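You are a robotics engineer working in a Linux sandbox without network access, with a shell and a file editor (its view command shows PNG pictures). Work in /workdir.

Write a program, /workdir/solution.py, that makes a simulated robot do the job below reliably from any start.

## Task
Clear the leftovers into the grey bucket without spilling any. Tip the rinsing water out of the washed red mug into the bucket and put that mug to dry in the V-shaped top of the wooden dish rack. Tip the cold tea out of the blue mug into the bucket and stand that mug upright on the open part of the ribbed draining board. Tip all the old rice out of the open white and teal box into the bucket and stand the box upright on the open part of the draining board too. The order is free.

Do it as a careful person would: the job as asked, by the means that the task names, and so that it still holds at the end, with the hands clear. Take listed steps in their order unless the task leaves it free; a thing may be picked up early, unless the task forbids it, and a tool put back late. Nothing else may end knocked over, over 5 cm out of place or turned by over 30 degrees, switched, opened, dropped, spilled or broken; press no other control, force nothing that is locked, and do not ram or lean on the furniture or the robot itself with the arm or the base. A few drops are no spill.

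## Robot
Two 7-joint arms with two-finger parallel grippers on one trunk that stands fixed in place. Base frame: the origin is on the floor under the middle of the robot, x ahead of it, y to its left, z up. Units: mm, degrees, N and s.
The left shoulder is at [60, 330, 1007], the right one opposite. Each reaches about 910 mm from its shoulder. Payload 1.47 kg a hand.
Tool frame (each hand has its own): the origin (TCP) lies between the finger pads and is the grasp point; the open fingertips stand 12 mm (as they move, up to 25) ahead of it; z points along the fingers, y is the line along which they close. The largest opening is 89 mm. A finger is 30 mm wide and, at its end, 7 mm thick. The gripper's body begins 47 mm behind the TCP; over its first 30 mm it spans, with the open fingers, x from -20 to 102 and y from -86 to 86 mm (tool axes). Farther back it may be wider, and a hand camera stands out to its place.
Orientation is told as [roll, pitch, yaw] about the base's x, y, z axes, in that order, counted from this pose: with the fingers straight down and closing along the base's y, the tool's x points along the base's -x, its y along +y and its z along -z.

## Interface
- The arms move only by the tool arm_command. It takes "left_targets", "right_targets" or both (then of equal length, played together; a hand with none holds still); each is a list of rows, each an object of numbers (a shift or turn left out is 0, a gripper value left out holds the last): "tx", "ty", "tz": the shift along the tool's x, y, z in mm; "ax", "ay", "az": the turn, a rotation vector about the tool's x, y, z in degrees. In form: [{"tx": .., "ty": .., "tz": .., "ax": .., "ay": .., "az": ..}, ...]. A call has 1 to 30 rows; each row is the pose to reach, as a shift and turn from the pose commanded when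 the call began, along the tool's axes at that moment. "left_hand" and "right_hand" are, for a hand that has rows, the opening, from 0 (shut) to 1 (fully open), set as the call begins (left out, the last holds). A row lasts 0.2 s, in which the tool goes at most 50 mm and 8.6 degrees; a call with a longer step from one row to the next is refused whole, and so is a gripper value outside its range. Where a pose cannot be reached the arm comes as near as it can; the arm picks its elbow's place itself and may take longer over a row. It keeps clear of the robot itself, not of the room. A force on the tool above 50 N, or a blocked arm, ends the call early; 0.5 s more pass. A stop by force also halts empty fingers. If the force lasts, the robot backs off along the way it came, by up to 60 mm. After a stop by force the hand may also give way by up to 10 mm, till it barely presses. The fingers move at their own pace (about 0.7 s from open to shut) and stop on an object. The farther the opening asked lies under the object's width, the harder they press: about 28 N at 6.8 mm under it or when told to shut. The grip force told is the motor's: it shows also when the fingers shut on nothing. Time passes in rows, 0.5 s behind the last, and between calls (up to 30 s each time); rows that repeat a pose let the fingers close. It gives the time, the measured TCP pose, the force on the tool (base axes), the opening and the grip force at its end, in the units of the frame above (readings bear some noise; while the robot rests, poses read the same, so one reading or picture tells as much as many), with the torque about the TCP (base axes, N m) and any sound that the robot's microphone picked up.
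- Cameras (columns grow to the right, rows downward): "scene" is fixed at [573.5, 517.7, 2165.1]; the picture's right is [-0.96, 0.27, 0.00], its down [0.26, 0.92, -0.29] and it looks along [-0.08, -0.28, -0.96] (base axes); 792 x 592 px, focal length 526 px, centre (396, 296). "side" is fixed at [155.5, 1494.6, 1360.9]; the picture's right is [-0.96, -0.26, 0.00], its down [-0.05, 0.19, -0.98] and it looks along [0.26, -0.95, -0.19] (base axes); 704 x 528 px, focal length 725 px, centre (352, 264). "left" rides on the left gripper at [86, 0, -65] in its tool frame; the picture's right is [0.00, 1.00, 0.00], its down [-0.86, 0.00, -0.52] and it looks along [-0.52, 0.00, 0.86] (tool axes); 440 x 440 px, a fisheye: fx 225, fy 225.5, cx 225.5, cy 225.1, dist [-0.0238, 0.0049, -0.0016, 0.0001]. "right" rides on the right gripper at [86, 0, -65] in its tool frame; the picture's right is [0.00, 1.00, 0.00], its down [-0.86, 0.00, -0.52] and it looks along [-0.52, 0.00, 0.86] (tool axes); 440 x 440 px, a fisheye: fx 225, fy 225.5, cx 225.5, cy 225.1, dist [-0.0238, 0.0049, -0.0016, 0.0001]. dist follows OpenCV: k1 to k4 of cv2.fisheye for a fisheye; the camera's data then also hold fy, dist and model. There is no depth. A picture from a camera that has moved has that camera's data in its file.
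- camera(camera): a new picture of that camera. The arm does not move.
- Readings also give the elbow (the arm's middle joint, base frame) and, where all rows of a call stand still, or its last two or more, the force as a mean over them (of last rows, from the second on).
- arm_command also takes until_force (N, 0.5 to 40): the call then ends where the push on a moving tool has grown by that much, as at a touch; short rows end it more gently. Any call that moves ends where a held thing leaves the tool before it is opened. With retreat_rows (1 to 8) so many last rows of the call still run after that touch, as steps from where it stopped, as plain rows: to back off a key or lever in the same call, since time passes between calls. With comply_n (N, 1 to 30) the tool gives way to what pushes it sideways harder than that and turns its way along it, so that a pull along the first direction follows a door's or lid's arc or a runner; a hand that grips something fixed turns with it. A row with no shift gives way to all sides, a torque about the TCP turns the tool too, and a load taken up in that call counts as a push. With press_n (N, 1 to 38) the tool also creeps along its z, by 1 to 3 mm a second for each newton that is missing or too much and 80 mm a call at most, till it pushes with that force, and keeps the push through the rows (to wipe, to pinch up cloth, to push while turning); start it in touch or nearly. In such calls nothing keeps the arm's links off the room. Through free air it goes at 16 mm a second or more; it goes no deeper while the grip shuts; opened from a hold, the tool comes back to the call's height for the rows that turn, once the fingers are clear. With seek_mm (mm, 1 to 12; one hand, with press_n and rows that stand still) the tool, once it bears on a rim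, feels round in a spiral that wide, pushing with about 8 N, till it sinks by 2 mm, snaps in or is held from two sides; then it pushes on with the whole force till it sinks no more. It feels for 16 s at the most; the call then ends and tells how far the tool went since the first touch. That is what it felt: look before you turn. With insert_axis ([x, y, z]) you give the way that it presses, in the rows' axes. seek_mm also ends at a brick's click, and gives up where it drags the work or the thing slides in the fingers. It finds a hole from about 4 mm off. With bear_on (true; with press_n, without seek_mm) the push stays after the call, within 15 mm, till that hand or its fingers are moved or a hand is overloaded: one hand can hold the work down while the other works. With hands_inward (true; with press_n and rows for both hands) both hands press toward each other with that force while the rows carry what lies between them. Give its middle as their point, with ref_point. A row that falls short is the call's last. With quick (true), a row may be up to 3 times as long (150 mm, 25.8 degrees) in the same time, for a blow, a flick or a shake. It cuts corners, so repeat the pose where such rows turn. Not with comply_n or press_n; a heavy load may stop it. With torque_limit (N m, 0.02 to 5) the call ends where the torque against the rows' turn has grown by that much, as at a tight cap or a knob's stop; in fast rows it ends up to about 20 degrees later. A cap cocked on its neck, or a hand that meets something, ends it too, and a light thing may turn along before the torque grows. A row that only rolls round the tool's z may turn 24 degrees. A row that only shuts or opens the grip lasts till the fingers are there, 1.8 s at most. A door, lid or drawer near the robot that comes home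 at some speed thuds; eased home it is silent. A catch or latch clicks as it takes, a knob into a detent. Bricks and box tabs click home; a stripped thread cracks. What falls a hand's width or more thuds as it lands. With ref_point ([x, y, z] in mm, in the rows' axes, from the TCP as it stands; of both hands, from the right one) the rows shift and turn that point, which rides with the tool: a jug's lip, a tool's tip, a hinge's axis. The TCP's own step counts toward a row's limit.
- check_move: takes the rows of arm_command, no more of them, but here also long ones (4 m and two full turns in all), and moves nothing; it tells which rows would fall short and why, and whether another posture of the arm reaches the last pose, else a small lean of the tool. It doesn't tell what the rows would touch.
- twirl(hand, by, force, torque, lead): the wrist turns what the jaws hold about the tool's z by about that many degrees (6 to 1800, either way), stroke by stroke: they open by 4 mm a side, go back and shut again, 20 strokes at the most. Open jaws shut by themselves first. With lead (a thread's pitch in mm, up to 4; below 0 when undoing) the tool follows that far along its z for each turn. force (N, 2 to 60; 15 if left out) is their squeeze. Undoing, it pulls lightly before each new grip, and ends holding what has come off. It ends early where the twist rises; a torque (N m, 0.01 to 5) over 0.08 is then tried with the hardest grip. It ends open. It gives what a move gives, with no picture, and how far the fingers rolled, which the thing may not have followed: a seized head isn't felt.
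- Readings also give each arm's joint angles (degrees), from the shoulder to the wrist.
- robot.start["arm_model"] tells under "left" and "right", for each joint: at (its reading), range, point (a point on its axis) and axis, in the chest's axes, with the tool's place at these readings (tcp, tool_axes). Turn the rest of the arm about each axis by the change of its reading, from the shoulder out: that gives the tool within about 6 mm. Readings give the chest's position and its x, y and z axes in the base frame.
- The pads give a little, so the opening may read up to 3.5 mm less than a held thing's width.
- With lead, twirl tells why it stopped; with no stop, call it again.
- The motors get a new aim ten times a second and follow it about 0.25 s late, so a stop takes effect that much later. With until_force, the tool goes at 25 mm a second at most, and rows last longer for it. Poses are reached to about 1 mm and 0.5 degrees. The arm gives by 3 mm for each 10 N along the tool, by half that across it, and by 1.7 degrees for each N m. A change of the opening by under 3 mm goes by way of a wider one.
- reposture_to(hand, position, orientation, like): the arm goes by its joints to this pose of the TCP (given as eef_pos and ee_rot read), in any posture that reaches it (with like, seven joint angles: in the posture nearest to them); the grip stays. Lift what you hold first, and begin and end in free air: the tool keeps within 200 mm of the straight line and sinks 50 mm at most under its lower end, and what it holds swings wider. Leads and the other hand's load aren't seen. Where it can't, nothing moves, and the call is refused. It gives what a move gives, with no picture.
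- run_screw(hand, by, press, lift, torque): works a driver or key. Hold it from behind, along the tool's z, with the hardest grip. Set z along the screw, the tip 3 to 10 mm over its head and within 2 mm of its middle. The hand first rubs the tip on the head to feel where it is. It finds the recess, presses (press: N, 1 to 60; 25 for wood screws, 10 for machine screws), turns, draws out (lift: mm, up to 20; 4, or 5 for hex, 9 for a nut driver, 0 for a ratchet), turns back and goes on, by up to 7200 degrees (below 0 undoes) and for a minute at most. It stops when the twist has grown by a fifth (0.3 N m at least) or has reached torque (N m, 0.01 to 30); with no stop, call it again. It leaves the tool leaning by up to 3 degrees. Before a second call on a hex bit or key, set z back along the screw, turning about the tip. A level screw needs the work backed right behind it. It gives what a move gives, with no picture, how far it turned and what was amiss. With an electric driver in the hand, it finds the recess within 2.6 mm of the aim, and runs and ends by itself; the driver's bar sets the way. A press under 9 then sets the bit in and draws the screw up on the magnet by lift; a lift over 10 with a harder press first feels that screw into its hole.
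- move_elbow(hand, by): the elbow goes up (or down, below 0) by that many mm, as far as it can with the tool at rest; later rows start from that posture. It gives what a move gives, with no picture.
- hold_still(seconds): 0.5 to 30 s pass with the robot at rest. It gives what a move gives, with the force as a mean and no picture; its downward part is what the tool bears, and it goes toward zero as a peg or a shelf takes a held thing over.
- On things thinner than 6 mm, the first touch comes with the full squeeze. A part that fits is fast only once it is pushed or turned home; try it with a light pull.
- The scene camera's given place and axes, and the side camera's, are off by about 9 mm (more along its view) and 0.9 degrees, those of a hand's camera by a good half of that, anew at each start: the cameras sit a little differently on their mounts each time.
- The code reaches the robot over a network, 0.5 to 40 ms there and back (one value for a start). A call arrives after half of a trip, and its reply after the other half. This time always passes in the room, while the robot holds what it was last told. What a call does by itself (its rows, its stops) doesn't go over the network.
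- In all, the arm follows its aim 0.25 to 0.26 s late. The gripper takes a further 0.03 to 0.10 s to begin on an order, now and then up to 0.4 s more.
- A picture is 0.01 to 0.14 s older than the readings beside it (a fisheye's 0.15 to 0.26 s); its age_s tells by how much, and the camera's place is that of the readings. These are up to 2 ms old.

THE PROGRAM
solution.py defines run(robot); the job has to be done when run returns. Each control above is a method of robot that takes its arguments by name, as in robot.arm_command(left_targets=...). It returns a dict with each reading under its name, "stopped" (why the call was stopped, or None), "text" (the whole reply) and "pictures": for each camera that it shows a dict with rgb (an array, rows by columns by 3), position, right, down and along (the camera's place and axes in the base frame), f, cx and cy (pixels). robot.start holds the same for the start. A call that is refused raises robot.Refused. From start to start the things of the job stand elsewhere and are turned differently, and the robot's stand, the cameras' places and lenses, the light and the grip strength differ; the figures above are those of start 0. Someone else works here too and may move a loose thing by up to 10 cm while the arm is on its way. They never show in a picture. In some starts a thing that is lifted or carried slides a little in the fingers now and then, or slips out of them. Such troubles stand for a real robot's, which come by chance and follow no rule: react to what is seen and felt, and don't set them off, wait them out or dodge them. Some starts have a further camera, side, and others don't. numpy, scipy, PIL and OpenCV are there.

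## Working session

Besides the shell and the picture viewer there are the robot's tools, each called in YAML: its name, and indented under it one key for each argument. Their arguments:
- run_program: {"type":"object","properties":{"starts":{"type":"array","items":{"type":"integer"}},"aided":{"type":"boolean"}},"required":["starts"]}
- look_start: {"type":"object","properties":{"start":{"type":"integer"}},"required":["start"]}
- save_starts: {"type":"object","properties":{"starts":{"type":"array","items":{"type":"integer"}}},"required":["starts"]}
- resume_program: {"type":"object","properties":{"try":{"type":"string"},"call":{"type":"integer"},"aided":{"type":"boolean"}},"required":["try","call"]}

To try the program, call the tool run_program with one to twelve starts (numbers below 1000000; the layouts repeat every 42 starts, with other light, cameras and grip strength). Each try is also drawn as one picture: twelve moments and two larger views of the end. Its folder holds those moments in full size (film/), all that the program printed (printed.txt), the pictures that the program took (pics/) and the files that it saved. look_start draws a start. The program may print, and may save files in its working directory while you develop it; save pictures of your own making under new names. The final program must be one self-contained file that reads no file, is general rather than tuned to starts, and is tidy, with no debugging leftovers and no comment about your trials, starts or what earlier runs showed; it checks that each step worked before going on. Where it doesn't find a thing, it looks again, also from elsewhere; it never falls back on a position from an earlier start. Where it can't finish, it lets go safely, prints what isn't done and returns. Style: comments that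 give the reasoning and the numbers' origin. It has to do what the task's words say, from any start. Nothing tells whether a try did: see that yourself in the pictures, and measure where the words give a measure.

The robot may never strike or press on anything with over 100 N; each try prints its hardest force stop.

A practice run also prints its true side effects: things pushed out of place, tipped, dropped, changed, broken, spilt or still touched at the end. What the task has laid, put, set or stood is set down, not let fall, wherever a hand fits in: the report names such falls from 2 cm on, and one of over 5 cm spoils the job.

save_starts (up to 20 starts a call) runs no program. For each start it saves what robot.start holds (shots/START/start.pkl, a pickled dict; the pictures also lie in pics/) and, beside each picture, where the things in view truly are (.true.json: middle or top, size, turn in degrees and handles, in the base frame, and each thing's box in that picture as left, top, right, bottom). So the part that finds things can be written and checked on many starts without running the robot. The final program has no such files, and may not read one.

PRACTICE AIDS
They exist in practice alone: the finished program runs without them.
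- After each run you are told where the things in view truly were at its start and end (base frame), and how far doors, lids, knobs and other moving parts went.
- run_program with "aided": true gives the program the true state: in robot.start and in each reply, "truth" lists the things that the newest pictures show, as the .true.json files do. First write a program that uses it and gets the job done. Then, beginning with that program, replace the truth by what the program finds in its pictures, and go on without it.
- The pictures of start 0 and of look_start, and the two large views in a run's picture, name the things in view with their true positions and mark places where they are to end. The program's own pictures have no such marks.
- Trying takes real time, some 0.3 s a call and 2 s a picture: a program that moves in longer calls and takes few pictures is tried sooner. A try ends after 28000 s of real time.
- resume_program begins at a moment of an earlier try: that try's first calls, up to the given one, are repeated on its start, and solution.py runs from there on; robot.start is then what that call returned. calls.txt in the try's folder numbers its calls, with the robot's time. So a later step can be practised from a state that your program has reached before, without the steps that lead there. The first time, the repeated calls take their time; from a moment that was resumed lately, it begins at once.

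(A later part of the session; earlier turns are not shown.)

```bash
cd /workdir && cat src/b_shapes.py
```

```text
# --------------------------------------------------------------------------------------
# The arm and the room as shapes
# --------------------------------------------------------------------------------------

# Balls that cover the right arm's links in the outline of the side pictures: link, place
# from the shoulder with all joints at zero, radius. The left arm is its mirror image.
LINK_BALLS = np.array([
    (0, 0, 0, -180, 52), (0, 0, 0, -90, 52), (0, 0, 0, 0, 56), (0, 0, 55, 0, 52),
    (1, 0, 95, 0, 50), (1, 0, 95, 62, 48), (1, 0, 95, 125, 48), (1, 0, 50, 125, 50),
    (1, 0, 0, 130, 52), (2, 0, 0, 200, 48), (2, 25, 0, 250, 48), (2, 52, 0, 293, 52),
    (2, 52, -45, 293, 48), (3, 52, -88, 293, 48), (3, 14, -88, 335, 46), (3, -25, -86, 375, 48),
    (3, -25, -45, 375, 46), (3, -25, 0, 375, 50), (3, -25, 0, 440, 45), (4, -25, 0, 500, 45),
    (4, -25, -45, 560, 42), (4, -25, -60, 636, 45), (5, -25, 10, 636, 48), (5, -101, 0, 636, 52),
    (5, -101, 0, 700, 45)], float)
SHOULDER, UPPER_ARM, WRIST = 4, 9, 19     # where these begin among the balls
# The same for the open hand in the tool frame: body, box on its back, camera and stalk,
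# knuckles, and last the fingers.
HAND_BALLS = np.array(
    [(0, 0, -145, 44), (0, 18, -110, 40), (0, -18, -110, 40), (0, 28, -72, 28),
     (0, -28, -72, 28), (-42, 0, -97, 26), (86, 0, -65, 18), (58, 0, -90, 12)]
    + [(x, side * y, z, r) for x, y, z, r in
       ((0, 75, -68, 13), (0, 64, -48, 15), (0, 52, -25, 15), (8, 51, 2, 10), (-8, 51, 2, 10))
       for side in (1, -1)], float)
FINGER_BALLS = 6
CAMERA_PLACE = np.array([86.0, 0.0, -65.0])

MUG_POINTS = np.vstack([ring(MUG_RADIUS, z, 8) for z in (0, MUG_HEIGHT / 2, MUG_HEIGHT)]
                       + [[(62, 0, 82), (HANDLE_REACH, 0, HANDLE_HEIGHT), (62, 0, 28)]])
BOX_POINTS = mesh([-0.5, 0, 0.5], [-0.5, 0.5], np.linspace(0, 1, 5)) * (BOX_LENGTH, BOX_WIDTH, BOX_HEIGHT)


@dataclass
class Thing:
    name: str
    hand: str
    is_mug: bool
    to_rack: bool = False
    place: Place = None
    emptied: bool = False
    done: bool = False
    better_places: np.ndarray = None

    @property
    def height(self):
        return MUG_HEIGHT if self.is_mug else BOX_HEIGHT

    @property
    def width(self):
        return 2 * MUG_RADIUS if self.is_mug else BOX_WIDTH

    @property
    def points(self):
        return MUG_POINTS if self.is_mug else BOX_POINTS

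    @property
    def tilt(self):
        """Liquid is out once the wall slopes; rice needs its 35 degrees of repose on top of
        the 13 by which the box narrows."""
        return 118.0 if self.is_mug else 145.0

    @property
    def home(self):
        """Middle and half size of the free surface on which the thing is expected."""
        return (BOARD_MIDDLE, BOARD_HALF) if self.to_rack else (WORKTOP_MIDDLE, WORKTOP_HALF)

    @property
    def stages(self):
        pouring = () if self.emptied else ("to_bucket", "tip") if self.to_rack else ("to_bucket", "tip", "right")
        return ("take", "lift", *pouring, *(("to_rack", "lay") if self.to_rack else ("to_board", "stand")))


def block_distance(p, low, high):
    out = np.maximum(np.asarray(low, float) - p, p - np.asarray(high, float))
    return np.linalg.norm(np.maximum(out, 0), axis=-1) + np.minimum(out.max(-1), 0)


def corner_distance(a, b):
    return np.hypot(np.maximum(a, 0), np.maximum(b, 0)) + np.minimum(np.maximum(a, b), 0)


def post_distance(p, x, y, radius, top):
    return corner_distance(np.hypot(p[..., 0] - x, p[..., 1] - y) - radius, p[..., 2] - top)


def rod_distance(p, a, b):
    a, along = np.asarray(a, float), np.subtract(b, a)
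    share = np.clip((p - a) @ along / (along @ along), 0, 1)
    return np.linalg.norm(p - a - share[..., None] * along, axis=-1)


class Room:
    """What has been found so far, and how far any point is from it."""

    def __init__(self, things):
        self.things = things
        self.sink = self.bucket = self.rack = None

    def counter_distance(self, points):
        """The worktop is L-shaped; the sink's rim stands 9 mm above it."""
        p = self.sink.inward(points)
        return corner_distance(np.minimum(-55 - p[..., 0], 255 - p[..., 1]), p[..., 2] - 9)

    def rack_distance(self, points):
        """Seen along its V the rack is five boards: two wings, two legs and the cup shelf."""
        p = self.rack.inward(points)
        boards = (((0, 124), (132, 235)), ((0, 124), (-138, 277)), ((0, 135), (128, 5)),
                  ((0, 135), (-130, 5)), ((95, 35), (183, 73)))
        across = np.min([rod_distance(p[..., 1:], a, b) for a, b in boards], 0) - 12
        return corner_distance(across, np.abs(p[..., 0]) - RACK_LENGTH / 2)

    def thing_distance(self, thing, points):
        p = thing.place.inward(points)
        if not thing.is_mug:
            return block_distance(p, (-BOX_LENGTH / 2, -BOX_WIDTH / 2, 0),
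                                  (BOX_LENGTH / 2, BOX_WIDTH / 2, BOX_HEIGHT))
        return np.minimum(post_distance(p, 0, 0, MUG_RADIUS, MUG_HEIGHT),
                          block_distance(p, (0, -7, 20), (HANDLE_REACH, 7, 88)))

    def distance(self, points, skip=()):
        """To all but the worktop and what is named in skip."""
        p = self.sink.inward(points)
        found = [
            548 - p[..., 0], p[..., 1] + 1045,                          # the two walls
            block_distance(p, (440, -330, 400), (560, 900, 1000)),      # utensils on the wall
            post_distance(p, 425, -485, 24, 305),                       # tap: column,
            rod_distance(p, (428, -480, 70), (429, -395, 115)) - 32,    # lever
            rod_distance(p, (420, -480, 270), (402, -365, 262)) - 36,   # and spout
            post_distance(p, 440, 80, 78, 260),                         # crock of utensils
            block_distance(p, (345, 150, 0), (560, 900, 270)),          # bottles at the back
            block_distance(p, (245, 270, 0), (560, 900, 172)),          # soap and dishes
            post_distance(points, -140, 0, 45, 1500),                   # the robot's own mast
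            block_distance(points, (-170, -110, 1430), (20, 110, 1600)),  # and head
            post_distance(points, self.bucket.x, self.bucket.y, BUCKET_RADIUS + 14, BUCKET_RIM_Z)]
        if "rack" not in skip:
            found.append(self.rack_distance(points))
        found += [self.thing_distance(thing, points) for thing in self.things
                  if thing.place is not None and thing.name not in skip]
        return np.min(found, 0)


class Arm:
    """Kinematics from robot.start["arm_model"], for many postures (in degrees) at once."""

    def __init__(self, start, hand):
        model = start["arm_model"][hand]
        chest, axes = np.array(start["chest position"]), np.array(start["chest axes"])
        self.low, self.high = np.array(model["range"], float).T
        self.pivots = np.array(model["point"]) @ axes + chest
        self.axes = np.array(model["axis"]) @ axes
        self.axes /= np.linalg.norm(self.axes, axis=1, keepdims=True)
        self.tcp = np.array(model["tcp"]) @ axes + chest
        self.tool = (np.array(model["tool_axes"]) @ axes).T
        # Keep the model as it is with all joints at zero, where the balls are given.
        tcp, tool, pivots, axes, _ = self.forward(-np.array([model["at"]]))
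        self.tcp, self.tool, self.pivots, self.axes = tcp[0], tool[0], pivots[0], axes[0]
        self.shoulder = self.pivots[0]
        self.links = self.shoulder + LINK_BALLS[:, 1:4] * (1, -1 if hand == "left" else 1, 1)

    def forward(self, q):
        frame, shift = np.tile(np.eye(3), (len(q), 1, 1)), np.zeros((len(q), 3))
        pivots, axes, frames = [], [], []
        for pivot, axis, angle in zip(self.pivots, self.axes, q.T):
            pivots.append(frame @ pivot + shift)
            axes.append(frame @ axis)
            frame = frame @ turn(axis, angle)
            shift = pivots[-1] - frame @ pivot
            frames.append((frame, shift))
        return (frame @ self.tcp + shift, frame @ self.tool,
                np.stack(pivots, 1), np.stack(axes, 1), frames)

    def solve(self, q, pose, rounds):
        """Least joint motion toward the poses, which is how the arm itself follows rows.
        Gives the postures, the miss in mm and how far each is from being singular."""
        goal = tool_axes(pose)
        for count in range(rounds + 1):
            tcp, tool, pivots, axes, _ = self.forward(q)
            twist = Rotation.from_matrix(goal @ tool.transpose(0, 2, 1)).as_rotvec()
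            # A radian counts as much as 300 mm, the length of a link.
            error = np.hstack([(pose[:, :3] - tcp) / 300, twist])
            size = np.linalg.norm(error, axis=1, keepdims=True)
            jacobian = np.concatenate([np.cross(axes, tcp[:, None] - pivots) / 300, axes], 2)
            gram = jacobian.transpose(0, 2, 1) @ jacobian
            if count == rounds:
                return q, size[:, 0] * 300, np.sqrt(np.abs(np.linalg.eigvalsh(gram)[:, 0]))
            error = error / np.maximum(size / 0.5, 1)
            step = jacobian @ np.linalg.solve(gram + 4e-4 * np.eye(6), error[..., None])
            q = np.clip(q + np.degrees(step[..., 0]), self.low, self.high)

    def balls(self, q):
        """Centres and radii of the balls of the links and of the hand, and the tool's pose."""
        tcp, tool, _, _, frames = self.forward(q)
        links = np.stack([frames[link][0] @ ball + frames[link][1]
                          for link, ball in zip(LINK_BALLS[:, 0].astype(int), self.links)], 1)
        hand = HAND_BALLS[:, :3] @ tool.transpose(0, 2, 1) + tcp[:, None]
        return np.concatenate([links, hand], 1), np.r_[LINK_BALLS[:, 4], HAND_BALLS[:, 3]], tcp, tool
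```

```bash
cd /workdir && cat src/c_plan.py
```

```text
# --------------------------------------------------------------------------------------
# Planning: many candidate motions are played through at once, and the roomiest is taken
# --------------------------------------------------------------------------------------

STANDOFF = 95.0       # the hand looks from this far back along the fingers before it takes
LEAST_GAP = 4.0       # mm that every ball keeps from the room; 40 and more count as ample
CARRY_Z = BUCKET_RIM_Z + 40     # the foot of a carried thing clears the bucket and the mugs
BEAM = 400            # candidates kept from one step of a plan to the next


class Candidates:
    """Motions being planned. Each has its waypoints, the first and the latest posture, its
    worst margin so far (0 to 1), a cost, and a hold: lean and roll of the hand, how far the
    TCP is short of the thing's axis, its height over the thing's foot, and the thing's
    heading counted from the hand's."""

    def __init__(self, q, pose, hold):
        self.first, self.q, self.path, self.hold = q, q, pose[:, None], hold
        self.margin, self.cost = np.ones(len(q)), np.zeros(len(q))
        self.label = np.arange(len(q))

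    def __len__(self):
        return len(self.q)

    def __getitem__(self, index):
        part = copy.copy(self)
        part.__dict__ = {key: value[index].copy() for key, value in self.__dict__.items()}
        return part

    @property
    def pose(self):
        return self.path[:, -1].copy()

    @property
    def merit(self):
        return self.margin - self.cost

    def best(self, count=1, each=None):
        """The best ones; with each, at most so many of one label, to stay varied."""
        order = np.argsort(-self.merit, kind="stable")
        if each and len(order):
            labels = self.label[order]
            order = order[np.tril(labels[:, None] == labels).sum(1) <= each]
        return self[order[:count]]

    def branch(self, options):
        """Every candidate with every option; the options come back column by column."""
        return (self[np.repeat(np.arange(len(self)), len(options))],
                np.tile(options, (len(self), 1)).T)


@dataclass
class Plan:
    """The chosen motion: the posture it begins in, the hold, and each stage's waypoints."""
    posture: np.ndarray
    hold: np.ndarray
    merit: float
    stages: dict


def holding_pose(foot, heading, hold):
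    """Pose of the hand when the held thing stands upright on foot."""
    point = foot - level(heading) * hold[:, 2:3] + Z * hold[:, 3:4]
    return np.column_stack([point, heading, hold[:, 0], hold[:, 1]])


def in_hand(points, hold):
    """A held thing's points in the tool frame."""
    pose = holding_pose(np.zeros(3), np.zeros(len(hold)), hold)
    return (points @ turn(Z, hold[:, 4]).transpose(0, 2, 1) - pose[:, None, :3]) @ tool_axes(pose)


def backed_off(pose, distance):
    pose = pose.copy()
    pose[..., :3] -= distance * tool_axes(pose)[..., 2]
    return pose


def raised(pose, distance):
    pose = pose.copy()
    pose[..., 2] += distance
    return pose


def leg_turn(start, end):
    """An upper bound of the angle through which the tool turns on a leg."""
    heading, lean, roll = np.moveaxis(end[..., 3:] - start[..., 3:], -1, 0)
    return np.hypot(np.abs(heading) + np.abs(roll), lean)


def ball_gaps(a, radii_a, b, radii_b):
    square = (a * a).sum(-1)[..., None] + (b * b).sum(-1)[..., None, :] - 2 * a @ np.swapaxes(b, -1, -2)
    return (np.sqrt(np.abs(square)) - radii_a[:, None] - radii_b).min((1, 2))


def pouring_holds(thing):
    """Holds that leave the mouth free, and their costs. The gripper's body begins 47 mm
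    behind the TCP, which limits how deep a thing can be taken at each lean. A mug's handle
    has to pass between the fingers; for the rack it points at the hand, so that it ends on
    top, and the fingers stay short of the axis, so that the mug meets the V before they do."""
    if not thing.is_mug:
        lean, roll, twist = mesh([62, 70, 78], [0, 180], [0, 180]).T
        short, height = np.full_like(lean, 30), BOX_HEIGHT - 31 - (lean - 62) / 2
        return np.column_stack([lean, roll, short, height, twist]), roll / 600
    twists = np.arange(140, 221, 10)
    if not thing.to_rack:
        twists = np.r_[twists[::2], np.arange(-45, 46, 15)]
    holds = mesh([46], [0, 180], [7 if thing.to_rack else 4], [MUG_HEIGHT - 19], twists)
    return holds, (wrap(2 * holds[:, 4]) / 170) ** 2 + holds[:, 1] / 900


def moving_holds(thing):
    """Holds from above, which need little room but would be in the way of a stream."""
    if thing.is_mug:
        twists = np.r_[np.arange(-40, 41, 20), np.arange(140, 221, 20)]
        holds = mesh([0, 20, 36], [0], [0], [MUG_HEIGHT - 22], twists)
    else:
        holds = mesh([0], [0], [0], [BOX_HEIGHT - 36], [0, 180])
        holds = np.vstack([holds, mesh([20, 40], [0, 180], [36], [BOX_HEIGHT - 32], [0, 180])])
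    return holds, (wrap(2 * holds[:, 4]) / 200) ** 2 + holds[:, 1] / 900


class Planner:
    """Plans for one arm, while the other one stands still. Plans made before a grasp need
    some margin, so that they can still be adapted once the thing is in the hand."""

    def __init__(self, arm, room, other_balls, least_margin):
        self.arm, self.room, self.other, self.least_margin = arm, room, other_balls, least_margin

    def gaps(self, q, load=None, skip=(), low=False):
        """Least distance of arm, hand and load (points in the tool frame) from the room and
        the robot. With low, the load and the fingers may touch what they are set on."""
        centres, radii, tcp, tool = self.arm.balls(q)
        free = len(radii) - FINGER_BALLS if low else None
        if load is not None:
            centres = np.concatenate([centres, load @ tool.transpose(0, 2, 1) + tcp[:, None]], 1)
            radii = np.r_[radii, np.full(load.shape[1], 3.0)]

        def part(begin, end=None):
            return centres[:, begin:end], radii[begin:end]
        (moving, size), (high, high_size) = part(SHOULDER), part(SHOULDER, free)
        found = [(self.room.distance(moving, skip) - size).min(1),
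                 (self.room.counter_distance(high) - high_size).min(1),
                 # The robot keeps clear of itself by leaving the path, so it gets a wider berth.
                 ball_gaps(*part(WRIST), *part(0, UPPER_ARM + 1)) - 15,
                 ball_gaps(*part(len(LINK_BALLS) + 1), *part(UPPER_ARM, WRIST)) - 15,
                 ball_gaps(moving, size, *self.other) - 35]
        if "rack" in skip:
            # Inside the V there is never much room; a few mm have to count as enough.
            found.append(3 * (self.room.rack_distance(high) - high_size).min(1) + LEAST_GAP)
        return np.min(found, 0)

    def rate(self, ways, pose, rounds, load=None, skip=(), low=False):
        """Moves every candidate to its pose and tells which of them are still sound."""
        q, miss, freedom = self.arm.solve(ways.q, pose, rounds)
        limit = np.minimum(q - self.arm.low, self.arm.high - q).min(1)
        gap = self.gaps(q, load, skip, low)
        # Near a joint's stop or a singular posture the arm swings its elbow unforeseeably.
        margin = np.min([(gap - LEAST_GAP) / 36, (limit - 3) / 21, (freedom - 0.06) / 0.13], 0)
        ways.q, ways.margin = q, np.minimum(ways.margin, margin)
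        return (margin > self.least_margin) & (miss < 3)

    def advance(self, ways, to, thing=None, skip=(), low=False):
        """Adds a straight leg to the candidates and drops those that cannot go it."""
        if not len(ways):
            return ways
        ways = ways[:]
        load = None if thing is None else in_hand(thing.points, ways.hold)
        skip = (*skip, thing.name) if thing else skip
        start = ways.pose
        ways.path = np.concatenate([ways.path, to[:, None]], 1)
        steps = np.ceil(np.maximum(np.linalg.norm(to[:, :3] - start[:, :3], axis=1) / 35,
                                   leg_turn(start, to) / 14)).clip(1)
        alive = np.ones(len(ways), bool)
        for step in range(1, int(steps.max()) + 1):
            on = np.flatnonzero(alive & (steps >= step))
            if not len(on):
                break
            part = ways[on]
            pose = start[on] + (to[on] - start[on]) * (step / steps[on, None])
            alive[on] = self.rate(part, pose, 2, None if load is None else load[on], skip, low)
            ways.cost[on] += np.abs(part.q - ways.q[on]).max(1) / 2500
            ways.q[on], ways.margin[on] = part.q, part.margin
        return ways[alive]

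    def bearing(self, points):
        reach = points - self.arm.shoulder
        return np.degrees(np.arctan2(reach[..., 1], reach[..., 0]))

    def hand_gaps(self, pose, skip=()):
        """A quick test of the hand alone, before any posture is sought."""
        centres = HAND_BALLS[:, :3] @ tool_axes(pose).transpose(0, 2, 1) + pose[:, None, :3]
        return (self.room.distance(centres, skip) - HAND_BALLS[:, 3]).min(1)

    def postures(self, pose, hold, skip=()):
        """Candidates that begin at these poses, with the elbow up and to either side."""
        seeds = mesh([-60, -30, 0, 30, 60], [-120, 0, 120])
        index = np.repeat(np.flatnonzero(self.hand_gaps(pose, skip) > LEAST_GAP), len(seeds))
        swivel, wrist = np.tile(seeds, (len(index) // len(seeds), 1)).T
        ways = Candidates(np.zeros((len(index), 7)), pose[index], hold[index])
        if not len(ways):
            return ways
        pose, ones, sense = ways.pose, np.ones(len(index)), self.arm.axes[0, 2]
        bearing = self.bearing(backed_off(pose, 250)[:, :3])
        q = np.column_stack([sense * (bearing + swivel), 5 * ones, -sense * swivel, 95 * ones,
                             0 * ones, 75 - pose[:, 4], wrist])
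        ways.q, miss, _ = self.arm.solve(q, pose, 14)
        ways.label = index
        ways = ways[miss < 3]
        # Seeds that have led to one posture count once.
        ways = ways[np.unique(np.column_stack([ways.label, np.round(ways.q[:, [0, 4, 6]] / 20)]),
                              axis=0, return_index=True)[1]]
        if len(ways):
            ways = ways[self.rate(ways, ways.pose, 1, skip=skip)]
        ways.first = ways.q
        return ways

    def route(self, start, goal):
        """Postures that lead the empty hand from start to goal, or None. Two via postures are
        improved by trial, trading the way's length against coming within 50 mm of anything."""
        rng = np.random.default_rng(0)
        best = np.linspace(start, goal, 4)
        share = np.linspace(0, 1, 11)[1:, None]
        at_ends = self.gaps(best[[0, 3]])
        for spread in (0, 30, 25, 18, 10, 6):
            ways = np.tile(best, (100 if spread else 1, 1, 1))
            ways[1:, 1:3] += spread * rng.normal(size=(len(ways) - 1, 2, 7))
            ways[1:, 1:3] = np.clip(ways[1:, 1:3], self.arm.low + 10, self.arm.high - 10)
            ways[1:, 1:3, 3] = np.clip(ways[1:, 1:3, 3], 45, 160)
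            legs = np.diff(ways, axis=1)
            gap = self.gaps((ways[:, :3, None] + share * legs[:, :, None]).reshape(-1, 7)).reshape(-1, 3, 10)
            length = np.linalg.norm(legs * (1, 1, 1, 1, 0.6, 0.6, 0.4), axis=2)
            cost = (length * (1 + (np.maximum(50 - gap, 0) ** 2).mean(2) / 80)).sum(1)
            cost += 100 * np.maximum(12 - gap.min((1, 2)), 0)
            best, least = ways[cost.argmin()], gap[cost.argmin()].min()
            if spread == 0 and least > min(35, at_ends.min() - 2):
                return best[3:]
        return best[1:] if least > min(12, at_ends.min()) - 2 else None

    # The stages of a job. Each takes candidates as the stage before has left them.

    def take(self, thing, ways):
        """From the standoff along the fingers to the thing."""
        return self.advance(ways, backed_off(ways.pose, -STANDOFF), skip=(thing.name,)).best(2 * BEAM, each=4)

    def lift(self, thing, ways):
        pose = ways.pose
        pose[:, 2] = CARRY_Z + ways.hold[:, 3]
        return self.advance(ways, pose, thing, low=True).best(BEAM, each=3)

    def to_bucket(self, thing, ways):
        bucket = self.room.bucket.point
        ways, (veer,) = ways.branch(mesh([-50, -25, 0, 25, 50]))
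        heading = ways.pose[:, 3] + wrap(self.bearing(bucket) + veer - ways.pose[:, 3])
        foot = bucket + Z * (CARRY_Z - COUNTER_Z) - level(heading) * 15
        return self.advance(ways, holding_pose(foot, heading, ways.hold), thing).best(BEAM, each=4)

    def tip(self, thing, ways):
        """A roll of the hand while it comes nearly level. The hand stays above the mouth and
        the lip is on its far side, so nothing runs over it."""
        ways, (side, lean) = ways.branch(mesh([-1, 1], [72, 84]))
        grip = ways.hold[:, 0]
        lean = np.maximum(lean, thing.tilt + 1 - grip)
        roll = np.degrees(np.arccos(np.clip(
            (cosd(thing.tilt) - cosd(grip) * cosd(lean)) / (sind(grip) * sind(lean)), -1, 1)))
        return self.swing(thing, ways, lean, ways.pose[:, 5] + side * roll).best(BEAM // 2, each=3)

    def right(self, thing, ways):
        """Back upright, the short way."""
        roll = ways.pose[:, 5]
        return self.swing(thing, ways, ways.hold[:, 0], roll + wrap(ways.hold[:, 1] - roll))

    def swing(self, thing, ways, lean, roll):
        """Turns the hand in four legs. The mouth stays over the bucket's middle, a little to
        the side that the stream leaves, and nothing comes within 35 mm of the rim's height."""
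        ways.aim = np.column_stack([lean, roll])
        for legs_left in (4, 3, 2, 1):
            pose = ways.pose
            pose[:, 4:] += (ways.aim - pose[:, 4:]) / legs_left
            axes = tool_axes(pose).transpose(0, 2, 1)
            foot, mouth = np.moveaxis(in_hand(np.array([0 * Z, thing.height * Z]), ways.hold) @ axes, 1, 0)
            lowest = np.minimum((in_hand(thing.points, ways.hold) @ axes)[..., 2].min(1),
                                ((HAND_BALLS[:, :3] @ axes)[..., 2] - HAND_BALLS[:, 3]).min(1))
            pose[:, :3] = self.room.bucket.point - mouth - 30 * (mouth - foot) / thing.height
            pose[:, 2] = BUCKET_RIM_Z + 35 - lowest
            ways = self.advance(ways, pose, thing)
        return ways

    def free_spots(self, thing, middle, half, step):
        """Feet and headings with the thing inside a rectangle of the sink's frame and clear of
        all else, and costs for coming near the border or a neighbour."""
        spots = mesh(*(np.arange(-(h // step), h // step + 1) * step + m for m, h in zip(middle, half)),
                     [0], np.arange(-180, 180, 15))
        body = spots[:, None, :3] + thing.points @ turn(Z, spots[:, 3]).transpose(0, 2, 1)
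        inside = (half - np.abs(body[:, thing.points[:, 2] == 0, :2] - middle)).min((1, 2))
        spots, body, inside = spots[inside > 4], body[inside > 4], inside[inside > 4]
        gap = self.room.distance(self.room.sink.outward(body), (thing.name,)).min(1)
        costs = np.maximum(22 - inside, 0) / 70 + np.maximum(45 - gap, 0) / 70
        spots, costs = spots[gap > 12], costs[gap > 12]
        return self.room.sink.outward(spots[:, :3]), spots[:, 3] + self.room.sink.yaw, costs

    def to_spots(self, thing, ways, feet, yaws, costs):
        """Level to over one of the spots. Hands that point away from the shoulder reach best,
        so a spread of those is tried."""
        ways, (spot,) = ways.best(30, each=1).branch(mesh(np.arange(len(feet))))
        spot = spot.astype(int)
        heading = ways.pose[:, 3] + wrap(yaws[spot] - ways.hold[:, 4] - ways.pose[:, 3])
        ways.cost += costs[spot]
        ways.down = holding_pose(feet[spot], heading, ways.hold)
        rank = (np.abs(wrap(heading - self.bearing(feet[spot]))) / 200 - ways.merit
                + 0.3 * np.random.default_rng(0).random(len(spot)))
        ways = ways[np.argsort(rank)[:8 * BEAM]]
        if len(ways):
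            ways = ways[np.minimum(self.hand_gaps(ways.down, (thing.name,)), self.hand_gaps(
                backed_off(ways.down, STANDOFF), (thing.name,))) > 2 * LEAST_GAP][:BEAM]
        above = ways.down.copy()
        above[:, 2] = ways.pose[:, 2]
        return self.advance(ways, above, thing)

    def to_board(self, thing, ways):
        """The first of two things goes to the far corner, to leave room for the second."""
        feet, yaws, costs = self.free_spots(thing, BOARD_MIDDLE, BOARD_HALF, 16)
        if any(not (other.done or other.to_rack or other is thing) for other in self.room.things):
            costs += 0.5 - (self.room.sink.inward(feet)[:, :2] - BOARD_MIDDLE) @ (0.9, -0.4) / 130
        return self.to_spots(thing, ways, feet, yaws, costs)

    def to_worktop(self, thing, ways):
        """Anywhere safe, for a thing that has to be taken anew."""
        return self.to_spots(thing, ways, *self.free_spots(thing, *thing.home, 25))

    def to_rack(self, thing, ways):
        """The mug is laid along the V, handle up and mouth toward the robot."""
        rack = self.room.rack
        ways, (along, front) = ways.best(60, each=2).branch(mesh([-105, -75, -45, -15], [0, 90]))
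        lean, roll, short, height, _ = ways.hold.T
        now = ways.pose
        seat = np.column_stack([along - (height - MUG_HEIGHT / 2), np.full(len(ways), SEAT[0]), SEAT[1] + short])
        ways.down = np.column_stack([rack.outward(seat), now[:, 3] + wrap(rack.yaw - now[:, 3]), 90 - lean,
                                     now[:, 5] + wrap(roll + 180 - now[:, 5])])
        ways.cost += np.maximum(-75 - along, 0) / 300
        # Up first, as the near wing is higher than the bucket, and perhaps round the tap's front.
        up = now.copy()
        up[:, :2] += (ways.down[:, :2] - now[:, :2]) * 0.3 - level(rack.yaw)[:2] * front[:, None]
        up[:, 2] = ways.down[:, 2] + 135
        up[:, 4] = (now[:, 4] + ways.down[:, 4]) / 2
        ways = self.advance(ways, up, thing)
        return self.advance(ways, raised(ways.down, 135), thing)

    def stand(self, thing, ways, skip=()):
        """Down, and back along the fingers."""
        ways = self.advance(ways, ways.down, thing, skip, low=True)
        return self.advance(ways, backed_off(ways.pose, STANDOFF), None, (*skip, thing.name), low=True)

    def lay(self, thing, ways):
        return self.stand(thing, ways, ("rack",))

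    def hoist(self, thing, ways):
        """Just off the worktop, or over the neighbours."""
        ways, (rise,) = ways.branch(mesh([40, CARRY_Z - COUNTER_Z]))
        ways.cost += rise / 1000
        return self.advance(ways, raised(ways.pose, rise), thing, low=True)

    def shift(self, thing, ways):
        """To one of the places that a regrasp has been planned for, turning either way."""
        ways, (x, y, yaw, cost) = ways.best(40, each=2).branch(thing.better_places)
        ways.cost += cost
        heading = ways.pose[:, 3] + wrap(yaw - ways.hold[:, 4] - ways.pose[:, 3])
        ways.down = holding_pose(np.column_stack([x, y, np.full_like(x, COUNTER_Z)]), heading, ways.hold)
        ways, (extra,) = ways.branch(mesh([-360, 0, 360]))
        ways.down[:, 3] += extra
        ways = ways[np.abs(ways.down[:, 3] - ways.pose[:, 3]) < 230]
        above = ways.down.copy()
        above[:, 2] = ways.pose[:, 2]
        return self.advance(ways, above, thing)

    def play(self, thing, ways, stages):
        """The candidates that get through the stages, and where each stage ends in their paths."""
        ends = [0]
        for stage in stages:
            if len(ways):
                ways = getattr(self, stage)(thing, ways)
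            ends.append(ways.path.shape[1] - 1)
        return ways, ends

    def choose(self, thing, ways, stages):
        ways, ends = self.play(thing, ways, stages)
        if not len(ways):
            return None
        best = ways.best()
        return Plan(best.first[0], best.hold[0], best.merit[0],
                    {stage: best.path[0, a:b + 1] for stage, a, b in zip(stages, ends, ends[1:])})

    def standoffs(self, thing, feet, yaws, holds, costs):
        grasp = holding_pose(feet, wrap(yaws - holds[:, 4]), holds)
        ways = self.postures(backed_off(grasp, STANDOFF), holds, (thing.name,))
        ways.cost = costs[ways.label]
        return ways

    def from_place(self, thing, holds, costs, stages, near):
        """A plan for the thing where it stands, if possible from a posture like near."""
        ways = self.standoffs(thing, thing.place.point, thing.place.yaw, holds, costs)
        ways.cost += np.minimum(np.abs(ways.q - near).max(1), 60) / 400
        return self.choose(thing, ways, stages)

    def direct(self, thing, near):
        """All that is left to do with the thing, in one hold."""
        return self.from_place(thing, *pouring_holds(thing), thing.stages, near)

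    def regrasp(self, thing, near):
        """Sets the thing down turned and shifted, so that it can then be done in one hold."""
        feet, yaws, costs = self.free_spots(thing, *thing.home, 40)
        holds, _ = pouring_holds(thing)
        holds = holds[wrap(2 * holds[:, 4]) == 0]
        spot, hold = mesh(np.arange(len(feet)), np.arange(len(holds))).astype(int).T
        veer = np.abs(wrap(yaws[spot] - holds[hold, 4] - self.bearing(feet[spot])))
        costs = costs[spot] + np.linalg.norm(feet[spot] - thing.place.point, axis=1) / 1000
        keep = np.argsort(costs + veer / 100 + 0.4 * np.random.default_rng(0).random(len(spot)))[:250]
        spot = spot[keep]
        ways = self.standoffs(thing, feet[spot], yaws[spot], holds[hold[keep]], costs[keep])
        ways = self.play(thing, ways, thing.stages)[0].best(15, each=1)
        if not len(ways):
            return None
        spot = spot[ways.label]
        thing.better_places = np.column_stack([feet[spot, :2], yaws[spot], 1 - ways.merit])
        return self.from_place(thing, *moving_holds(thing), ("take", "hoist", "shift", "stand"), near)

    def viewpoint(self, target, near, avoid):
        """A posture in which the camera has the target a little above the picture's middle,
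        and is not where it has looked from before (avoid); None if there is none."""
        heading, lean, distance = mesh(self.bearing(target) + np.arange(-60, 61, 20), [15, 35, 55], [260, 340]).T
        pose = np.column_stack([np.zeros((len(lean), 3)), heading, lean, 0 * lean])
        axes = tool_axes(pose)
        eye = target - distance[:, None] * (axes @ (-sind(15), 0, cosd(15)))
        pose[:, :3] = eye - axes @ CAMERA_PLACE
        ways = self.postures(pose, np.zeros((len(pose), 5)))
        ways.cost = np.abs(ways.q - near).max(1) / 300
        for place in avoid:
            ways.cost += np.maximum(1.5 - np.linalg.norm(eye[ways.label] - place, axis=1) / 120, 0)
        return ways.best().q[0] if len(ways) else None
```

```bash
cd /workdir && cat src/d_see.py src/e_act.py exp4.py dev.py devlog.py truth.py draw.py build.py
```

```text
# --------------------------------------------------------------------------------------
# Seeing: shapes of known size are moved about until they match the hand cameras' pictures
# --------------------------------------------------------------------------------------

COLOURS = ("red", "blue", "teal", "wood", "pale", "dark")


def soft(value, middle, width):
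    """Goes from 0 to 1 as the value passes the middle."""
    return 0.5 + 0.5 * np.tanh((value - middle) / width)


def colour_maps(rgb):
    """How much each pixel is of each of the COLOURS. Ratios of the channels do not change
    with the light, and the cast is taken from the palest pixels, which are the white sink
    and the white gripper."""
    light = np.log(cv2.GaussianBlur(rgb.astype(np.float32), (0, 0), 0.7) + 8)
    warm, cool, value = light[..., 0] - light[..., 1], light[..., 2] - light[..., 1], light.mean(-1)
    white = np.percentile(value, 93)
    pale = (value > white - 0.5) & (np.hypot(warm, cool) < 0.2)
    if pale.any():
        warm, cool = warm - np.median(warm[pale]), cool - np.median(cool[pale])
    grey = 1 - soft(np.hypot(warm, cool), 0.2, 0.06)
    return np.dstack([
        soft(warm + 0.9 * cool, 0.15, 0.08) * soft(warm, 0.25, 0.08),
        soft(cool, 0.1, 0.05) * soft(-warm, 0.14, 0.06),
        soft(-warm - 2.5 * np.abs(cool), 0.15, 0.1),
        soft(-cool, 0.17, 0.06) * soft(warm, 0.08, 0.04),
        grey * soft(value, white - 0.9, 0.15),
        1 - soft(value, white - 0.85, 0.15)]).astype(np.float32)


def edge_field(rgb):
    """Each pixel's edge as a complex number of length up to 1 with twice the angle of its
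    gradient, so that both polarities agree and mere texture averages out."""
    smooth = cv2.GaussianBlur(np.sqrt(rgb.astype(np.float32)), (0, 0), 0.8)
    gradient = np.gradient(smooth, axis=1) + 1j * np.gradient(smooth, axis=0)
    field = (gradient ** 2).sum(-1) / ((np.abs(gradient) ** 2).sum(-1) + 0.35)
    return np.dstack([field.real, field.imag]).astype(np.float32)


class View:
    """A fisheye picture, ready for matching at a coarse and at a fine scale."""

    def __init__(self, picture, shift, whole=False):
        self.picture = picture
        self.axes = np.array([picture[name] for name in ("right", "down", "along")], float).T
        self.eye = np.array(picture["position"]) + self.axes @ shift
        rgb = np.asarray(picture["rgb"])
        row, column = np.indices(rgb.shape[:2])
        row, column = row - picture["cy"], column - picture["cx"]
        # Left out are the black corners, and the gripper, which fills the lowest part.
        usable = cv2.erode((rgb.max(-1) > 5).astype(np.uint8), np.ones((3, 3))) | (np.hypot(row, column) < 215)
        usable = usable & (np.hypot(row, column) < 240)
        if not whole:
            usable = usable & (row < 125) & ((row < 32 + 2 * np.maximum(np.abs(column) - 125, 0))
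                                             | (np.abs(column) < 68))
        maps = np.dstack([edge_field(rgb), 2 * colour_maps(rgb) - 1]) * usable[..., None]
        self.usable = usable.astype(np.float32)
        self.maps = {blur: [cv2.GaussianBlur(maps[..., k].astype(np.float32), (0, 0), blur)
                            for k in range(maps.shape[2])] for blur in (COARSE, FINE)}

    def project(self, points):
        """Pixels as complex numbers, by OpenCV's fisheye model."""
        x, y, z = np.moveaxis(((points - self.eye) @ self.axes).astype(np.float32), -1, 0)
        off = np.hypot(x, y) + 1e-6
        angle = np.minimum(np.arctan2(off, z), 1.6)
        k = np.asarray(self.picture["dist"], np.float32)
        square = angle * angle
        scale = angle * (1 + square * (k[0] + square * (k[1] + square * (k[2] + square * k[3])))) / off
        return (x * scale * self.picture["f"] + self.picture["cx"]
                + 1j * (y * scale * self.picture["fy"] + self.picture["cy"]))

    @staticmethod
    def sample(image, pixels):
        return cv2.remap(image, pixels.real.astype(np.float32), pixels.imag.astype(np.float32), cv2.INTER_LINEAR)

    def match(self, shape, axes, origins, blur):
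        """For a batch of poses of the shape: the sum of its probes' agreements (-1 to 1
        each) and how many of them are in view, both weighted."""
        maps = self.maps[blur]
        eyes = rotate(axes.transpose(0, 2, 1), self.eye - origins)
        total, seen = np.zeros(len(axes)), np.zeros(len(axes))
        for probes in shape:
            points = probes.points @ axes.transpose(0, 2, 1) + origins[:, None]
            pixels = self.project(points)
            weight = self.sample(self.usable, pixels) * probes.weight / len(probes.points)
            if probes.normals is not None:
                sight = eyes[:, None] - probes.points
                facing = (sight * probes.normals).sum(-1) / np.linalg.norm(sight, axis=-1)
                weight = weight * np.clip(4 * facing - 0.2, 0, 1)
            if probes.colour:
                agreement = probes.sign * self.sample(maps[2 + COLOURS.index(probes.colour)], pixels)
            else:
                along = self.project(points + probes.tangents @ axes.transpose(0, 2, 1)) - pixels
                along = (along / (np.abs(along) + 1e-6)) ** 2
                agreement = -(self.sample(maps[0], pixels) * along.real + self.sample(maps[1], pixels) * along.imag)
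            total += (weight * agreement).sum(1)
            seen += weight.sum(1)
        return total, seen


COARSE, FINE = 2.5, 0.8       # blur in pixels for finding a shape, and for measuring it


@dataclass
class Probes:
    """Points of a shape that should lie on an edge along their tangents, or have a colour
    (with sign -1, lack it). With normals they count only when seen from that side."""
    points: np.ndarray
    tangents: np.ndarray = None
    colour: str = None
    sign: float = 1.0
    normals: np.ndarray = None
    weight: float = 1.0


def strokes(lines, spacing):
    """Evenly spaced points on straight lines, and their directions."""
    points, tangents = [], []
    for start, end in np.array(lines, float):
        length = np.linalg.norm(end - start)
        count = max(round(length / spacing), 1)
        points.append(start + (np.arange(count)[:, None] + 0.5) / count * (end - start))
        tangents.append(np.tile((end - start) / length, (count, 1)))
    return np.vstack(points), np.vstack(tangents)


def circle(radius, z, count, **options):
    return Probes(ring(radius, z, count), np.cross(Z, ring(1, 0, count)), **options)


def rate_poses(shape, views, axes, origins, blur):
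    """Mean agreement over the views, and the share of the shape that they show. A little
    weight on no agreement keeps a barely seen pose from winning."""
    total, seen = np.zeros((2, len(axes)))
    for begin in range(0, len(axes), 3000):
        part = slice(begin, begin + 3000)
        for view in views:
            agreement, count = view.match(shape, axes[part], origins[part], blur)
            total[part] += agreement
            seen[part] += count
    whole = sum(probes.weight for probes in shape)
    return total / (seen + 0.15 * whole), seen / whole


def fit(shape, views, pose_of, grid, steps, tries=4):
    """The parameters that match best. The grid is searched in blurred pictures, then its
    best few peaks are climbed in ever smaller steps. Gives them with their agreement and
    the share seen."""
    steps = np.array(steps, float)
    scores = rate_poses(shape, views, *pose_of(grid), COARSE)[0]
    around = mesh(*[[0, -1, 1] if step else [0] for step in steps]) * steps
    found = []
    for _ in range(tries):
        best = grid[scores.argmax()]
        scores[(np.abs(grid - best) <= 2.5 * steps).all(1)] = -np.inf
        for blur, scale in ((COARSE, 0.5), (FINE, 0.25), (FINE, 0.12), (FINE, 0.05)):
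            for _ in range(8):
                score, seen = rate_poses(shape, views, *pose_of(best + scale * around), blur)
                pick = score.argmax()
                best = best + scale * around[pick]
                if pick == 0:
                    break
        found.append((best, score[pick], seen[pick]))
    return max(found, key=lambda one: one[1])

# --------------------------------------------------------------------------------------
# Driving an arm
# --------------------------------------------------------------------------------------

FINGERS_DOWN = np.diag([-1.0, 1.0, -1.0])     # the pose from which readings count their angles
FULL_OPENING = 89.0


class Stopped(Exception):
    """A move ended before its last row."""


class Hand:
    """One arm with its gripper and camera. Both hands share the latest readings."""

    def __init__(self, robot, side, readings):
        self.robot, self.side, self.readings = robot, side, readings
        self.arm = Arm(robot.start, side)
        self.mount = np.zeros(6)

    def read(self, name):
        return np.array(self.readings[f"{self.side}_{name}"], float)

    @property
    def q(self):
        return self.read("joint angles")

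    @property
    def tcp(self):
        return self.read("eef_pos")

    @property
    def axes(self):
        return Rotation.from_euler("xyz", self.read("ee_rot"), degrees=True).as_matrix() @ FINGERS_DOWN

    def call(self, control, **arguments):
        reply = getattr(self.robot, control)(**arguments)
        self.readings.update(reply)
        return reply["stopped"]

    def rows(self, poses, opening=None, **options):
        """Plays the poses, one to a row. They are counted from the measured pose, so the
        arm's sag does not add up from call to call."""
        tcp, axes = self.tcp, self.axes
        shifts = (poses[:, :3] - tcp) @ axes
        turns = Rotation.from_matrix(axes.T @ tool_axes(poses)).as_rotvec(degrees=True)
        options[f"{self.side}_targets"] = [dict(zip(("tx", "ty", "tz", "ax", "ay", "az"), row.tolist()))
                                           for row in np.hstack([shifts, turns])]
        if opening is not None:
            options[f"{self.side}_hand"] = float(np.clip(opening / FULL_OPENING, 0, 1))
        return self.call("arm_command", **options)

    def follow(self, path, speed=180.0, rate=32.0):
        """Goes along the waypoints, easing in and out of every leg so that nothing slops.
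        speed (mm/s) and rate (degrees/s) are the peaks, 1.5 times the means."""
        for start, end in zip(path[:-1], path[1:]):
            seconds = 1.5 * max(np.linalg.norm(end[:3] - start[:3]) / speed, leg_turn(start, end) / rate)
            parts = int(seconds // 5.4) + 1
            t = np.linspace(0, 1, int(seconds / parts / 0.2) + 3)[1:]
            for part in range(parts):
                share = (part + np.r_[t * t * (3 - 2 * t), 1]) / parts
                why = self.rows(start + share[:30, None] * (end - start))
                if why:
                    raise Stopped(why)

    def hop(self, goal):
        """Goes to a posture along the straight line in joint space, in stages so short that
        the arm has no other way to take."""
        start = self.q
        stages = int(np.abs((goal - start) * (1, 1, 1, 1, 0.7, 0.7, 0.35)).max() // 35) + 1
        for share in np.arange(1, stages + 1) / stages:
            q = start + share * (goal - start)
            tcp, tool = self.arm.forward(q[None])[:2]
            angles = Rotation.from_matrix(tool[0] @ FINGERS_DOWN).as_euler("xyz", degrees=True)
            why = self.call("reposture_to", hand=self.side, position=tcp[0].tolist(),
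                            orientation=angles.tolist(), like=q.tolist())
            if why:
                raise Stopped(why)

    def grip(self, opening, rows=5):
        self.call("arm_command", **{f"{self.side}_targets": [{}] * rows,
                                    f"{self.side}_hand": float(np.clip(opening / FULL_OPENING, 0, 1))})
        return float(self.read("grip_width"))

    def weight(self, seconds=2.0):
        self.call("hold_still", seconds=seconds)
        return -self.read("force")[2]

import sys; sys.path.insert(0,'/workdir')
from devlog import Logged
SURVEY={'left':[(-45,-41,110,90),(25,-41,110,90),(-10,-28,102,84),(-35,-55,119,101)],'right':[(38,-28,102,84),(22,-13,89,86),(8,-49,125,56),(10,-55,119,101)]}
def run(robot):
    robot=Logged(robot); rd=dict(robot.start)
    H={h:Hand(robot,h,rd) for h in ('left','right')}
    try:
        for h,k in (('left',0),('right',0),('right',1),('right',2),('right',3),('left',1),('left',2),('left',3)):
            a,b,c,d=SURVEY[h][k]; H[h].hop(np.array([a,b,0,c,0,d,0.])); H[h].call('hold_still',seconds=0.6); robot.camera(camera=h)
    finally: robot.save()
import pickle,glob,numpy as np,cv2
from truth import *
from mont import mont
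np.set_printoptions(precision=1,suppress=True,linewidth=200)
def shots(run):
    """[(side, picture, readings)] of hand pictures in a run"""
    log=pickle.load(open(f'/workdir/runs/{run}/log.pkl','rb')); rd={}; out=[]
    for i,(t,k,o) in enumerate(log):
        rd.update(o)
        for h in ('left','right'):
            if h in o.get('pictures',{}): out.append((h,o['pictures'][h],dict(rd,call=i)))
    return out
def tool(rd,h): return np.array(rd[h+'_eef_pos'],float),Rotation.from_euler('xyz',rd[h+'_ee_rot'],degrees=True).as_matrix()@FINGERS_DOWN
import pickle
class Logged:
    def __init__(s,robot): s._r=robot; s.start=robot.start; s.Refused=robot.Refused; s.log=[('start',None,robot.start)]
    def __getattr__(s,n):
        def f(**k):
            try: o=getattr(s._r,n)(**k)
            except s._r.Refused as e: print('REFUSED',n,e); raise
            s.log.append((n,k,o))
            if o.get('stopped'): print('  [stopped]',len(s.log)-1,n,o['stopped'])
            if 'sound' in o.get('text','').lower() or 'heard' in o.get('text','').lower(): print('  [sound]',len(s.log)-1,[l for l in o['text'].split('\n') if 'sound' in l.lower() or 'heard' in l.lower()])
            return o
        return f
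    def save(s): pickle.dump(s.log,open('log.pkl','wb'))
import pickle,json,glob,numpy as np
from core import *
def things_of(s):
    seen={}
    for f in glob.glob(f'/workdir/shots/{s}/pics/*.true.json'):
        for t in json.load(open(f))['things']: seen[(t['name'],tuple(t.get('centre',t.get('top'))))]=t
    return list(seen.values())
def parse(T):
    D={}
    for t in T:
        n=t['name']
        if n=='mug':
            c=np.array(t['centre'])-19*level(t['yaw']); D['red mug' if c[1]<100 else 'blue mug']=Place(c[0],c[1],t['yaw'],t['foot_top_z'][0])
        if n=='fragrant rice box': D['rice box']=Place(*t['centre'][:2],t['yaw'])
        if n=='bucket': D['bucket']=Place(*t['centre'][:2])
        if n=='dish rack' and 'top' in t: D['rack']=Place(*t['top'][:2],t['yaw']+90-1.7)
        if n=='draining board': D['sink']=Place(t['top'][0]-243,t['top'][1]+575)
        if n=='tap spout': D['sink']=Place(t['centre'][0]-714+302,t['centre'][1]+10+410)
    return D
def room_of(D):
    things=[Thing('red mug','right',True,True),Thing('rice box','left',False),Thing('blue mug','left',True)]
    room=Room(things); room.sink,room.bucket,room.rack=D['sink'],D['bucket'],D['rack']
    for t in things: t.place=D[t.name]
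    return room
def load(s):
    st=pickle.load(open(f'/workdir/shots/{s}/start.pkl','rb')); return st,room_of(parse(things_of(s)))
from vis import *
from mont import mont
def big(v,k=2): return cv2.resize(cv2.cvtColor(v.rgb,cv2.COLOR_RGB2BGR),None,fx=k,fy=k,interpolation=cv2.INTER_CUBIC)
def line(im,v,P,col=(0,255,0),k=2,n=12):
    P=np.asarray(P,float)
    Q=np.concatenate([np.linspace(a,b,n) for a,b in zip(P[:-1],P[1:])])
    uv=(v.proj(Q)+0.5)*k-0.5
    cv2.polylines(im,[np.round(uv*16).astype(np.int32)],False,col,1,cv2.LINE_AA,4)
def circ(c,r,n=48):
    a=np.linspace(0,2*np.pi,n); return np.array(c)+r*np.c_[np.cos(a),np.sin(a),0*a]
def grid(im,x1,y1,res,step=50):
    h,w=im.shape[:2]
    for x in range(int(x1//step*step),int(x1-h*res),-step):
        r=int((x1-x)/res); cv2.line(im,(0,r),(w,r),(0,255,255),1) if x%100==0 else cv2.line(im,(0,r),(20,r),(0,255,255),1); cv2.putText(im,str(x),(2,r-2),0,0.4,(0,0,255),1)
    for y in range(int(y1//step*step),int(y1-w*res),-step):
        c=int((y1-y)/res); cv2.line(im,(c,0),(c,h),(0,255,255),1) if y%100==0 else cv2.line(im,(c,0),(c,20),(0,255,255),1); cv2.putText(im,str(y),(c+2,12),0,0.4,(0,0,255),1)
import sys,glob
parts=[open(f).read() for f in sorted(glob.glob('/workdir/src/[a-f]_*.py'))]
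src=''.join(parts)
open('/workdir/core.py','w').write(src)
if len(sys.argv)>1:
    open('/workdir/solution.py','w').write(src+('' if sys.argv[1]=='final' else open(sys.argv[1]).read()))
```

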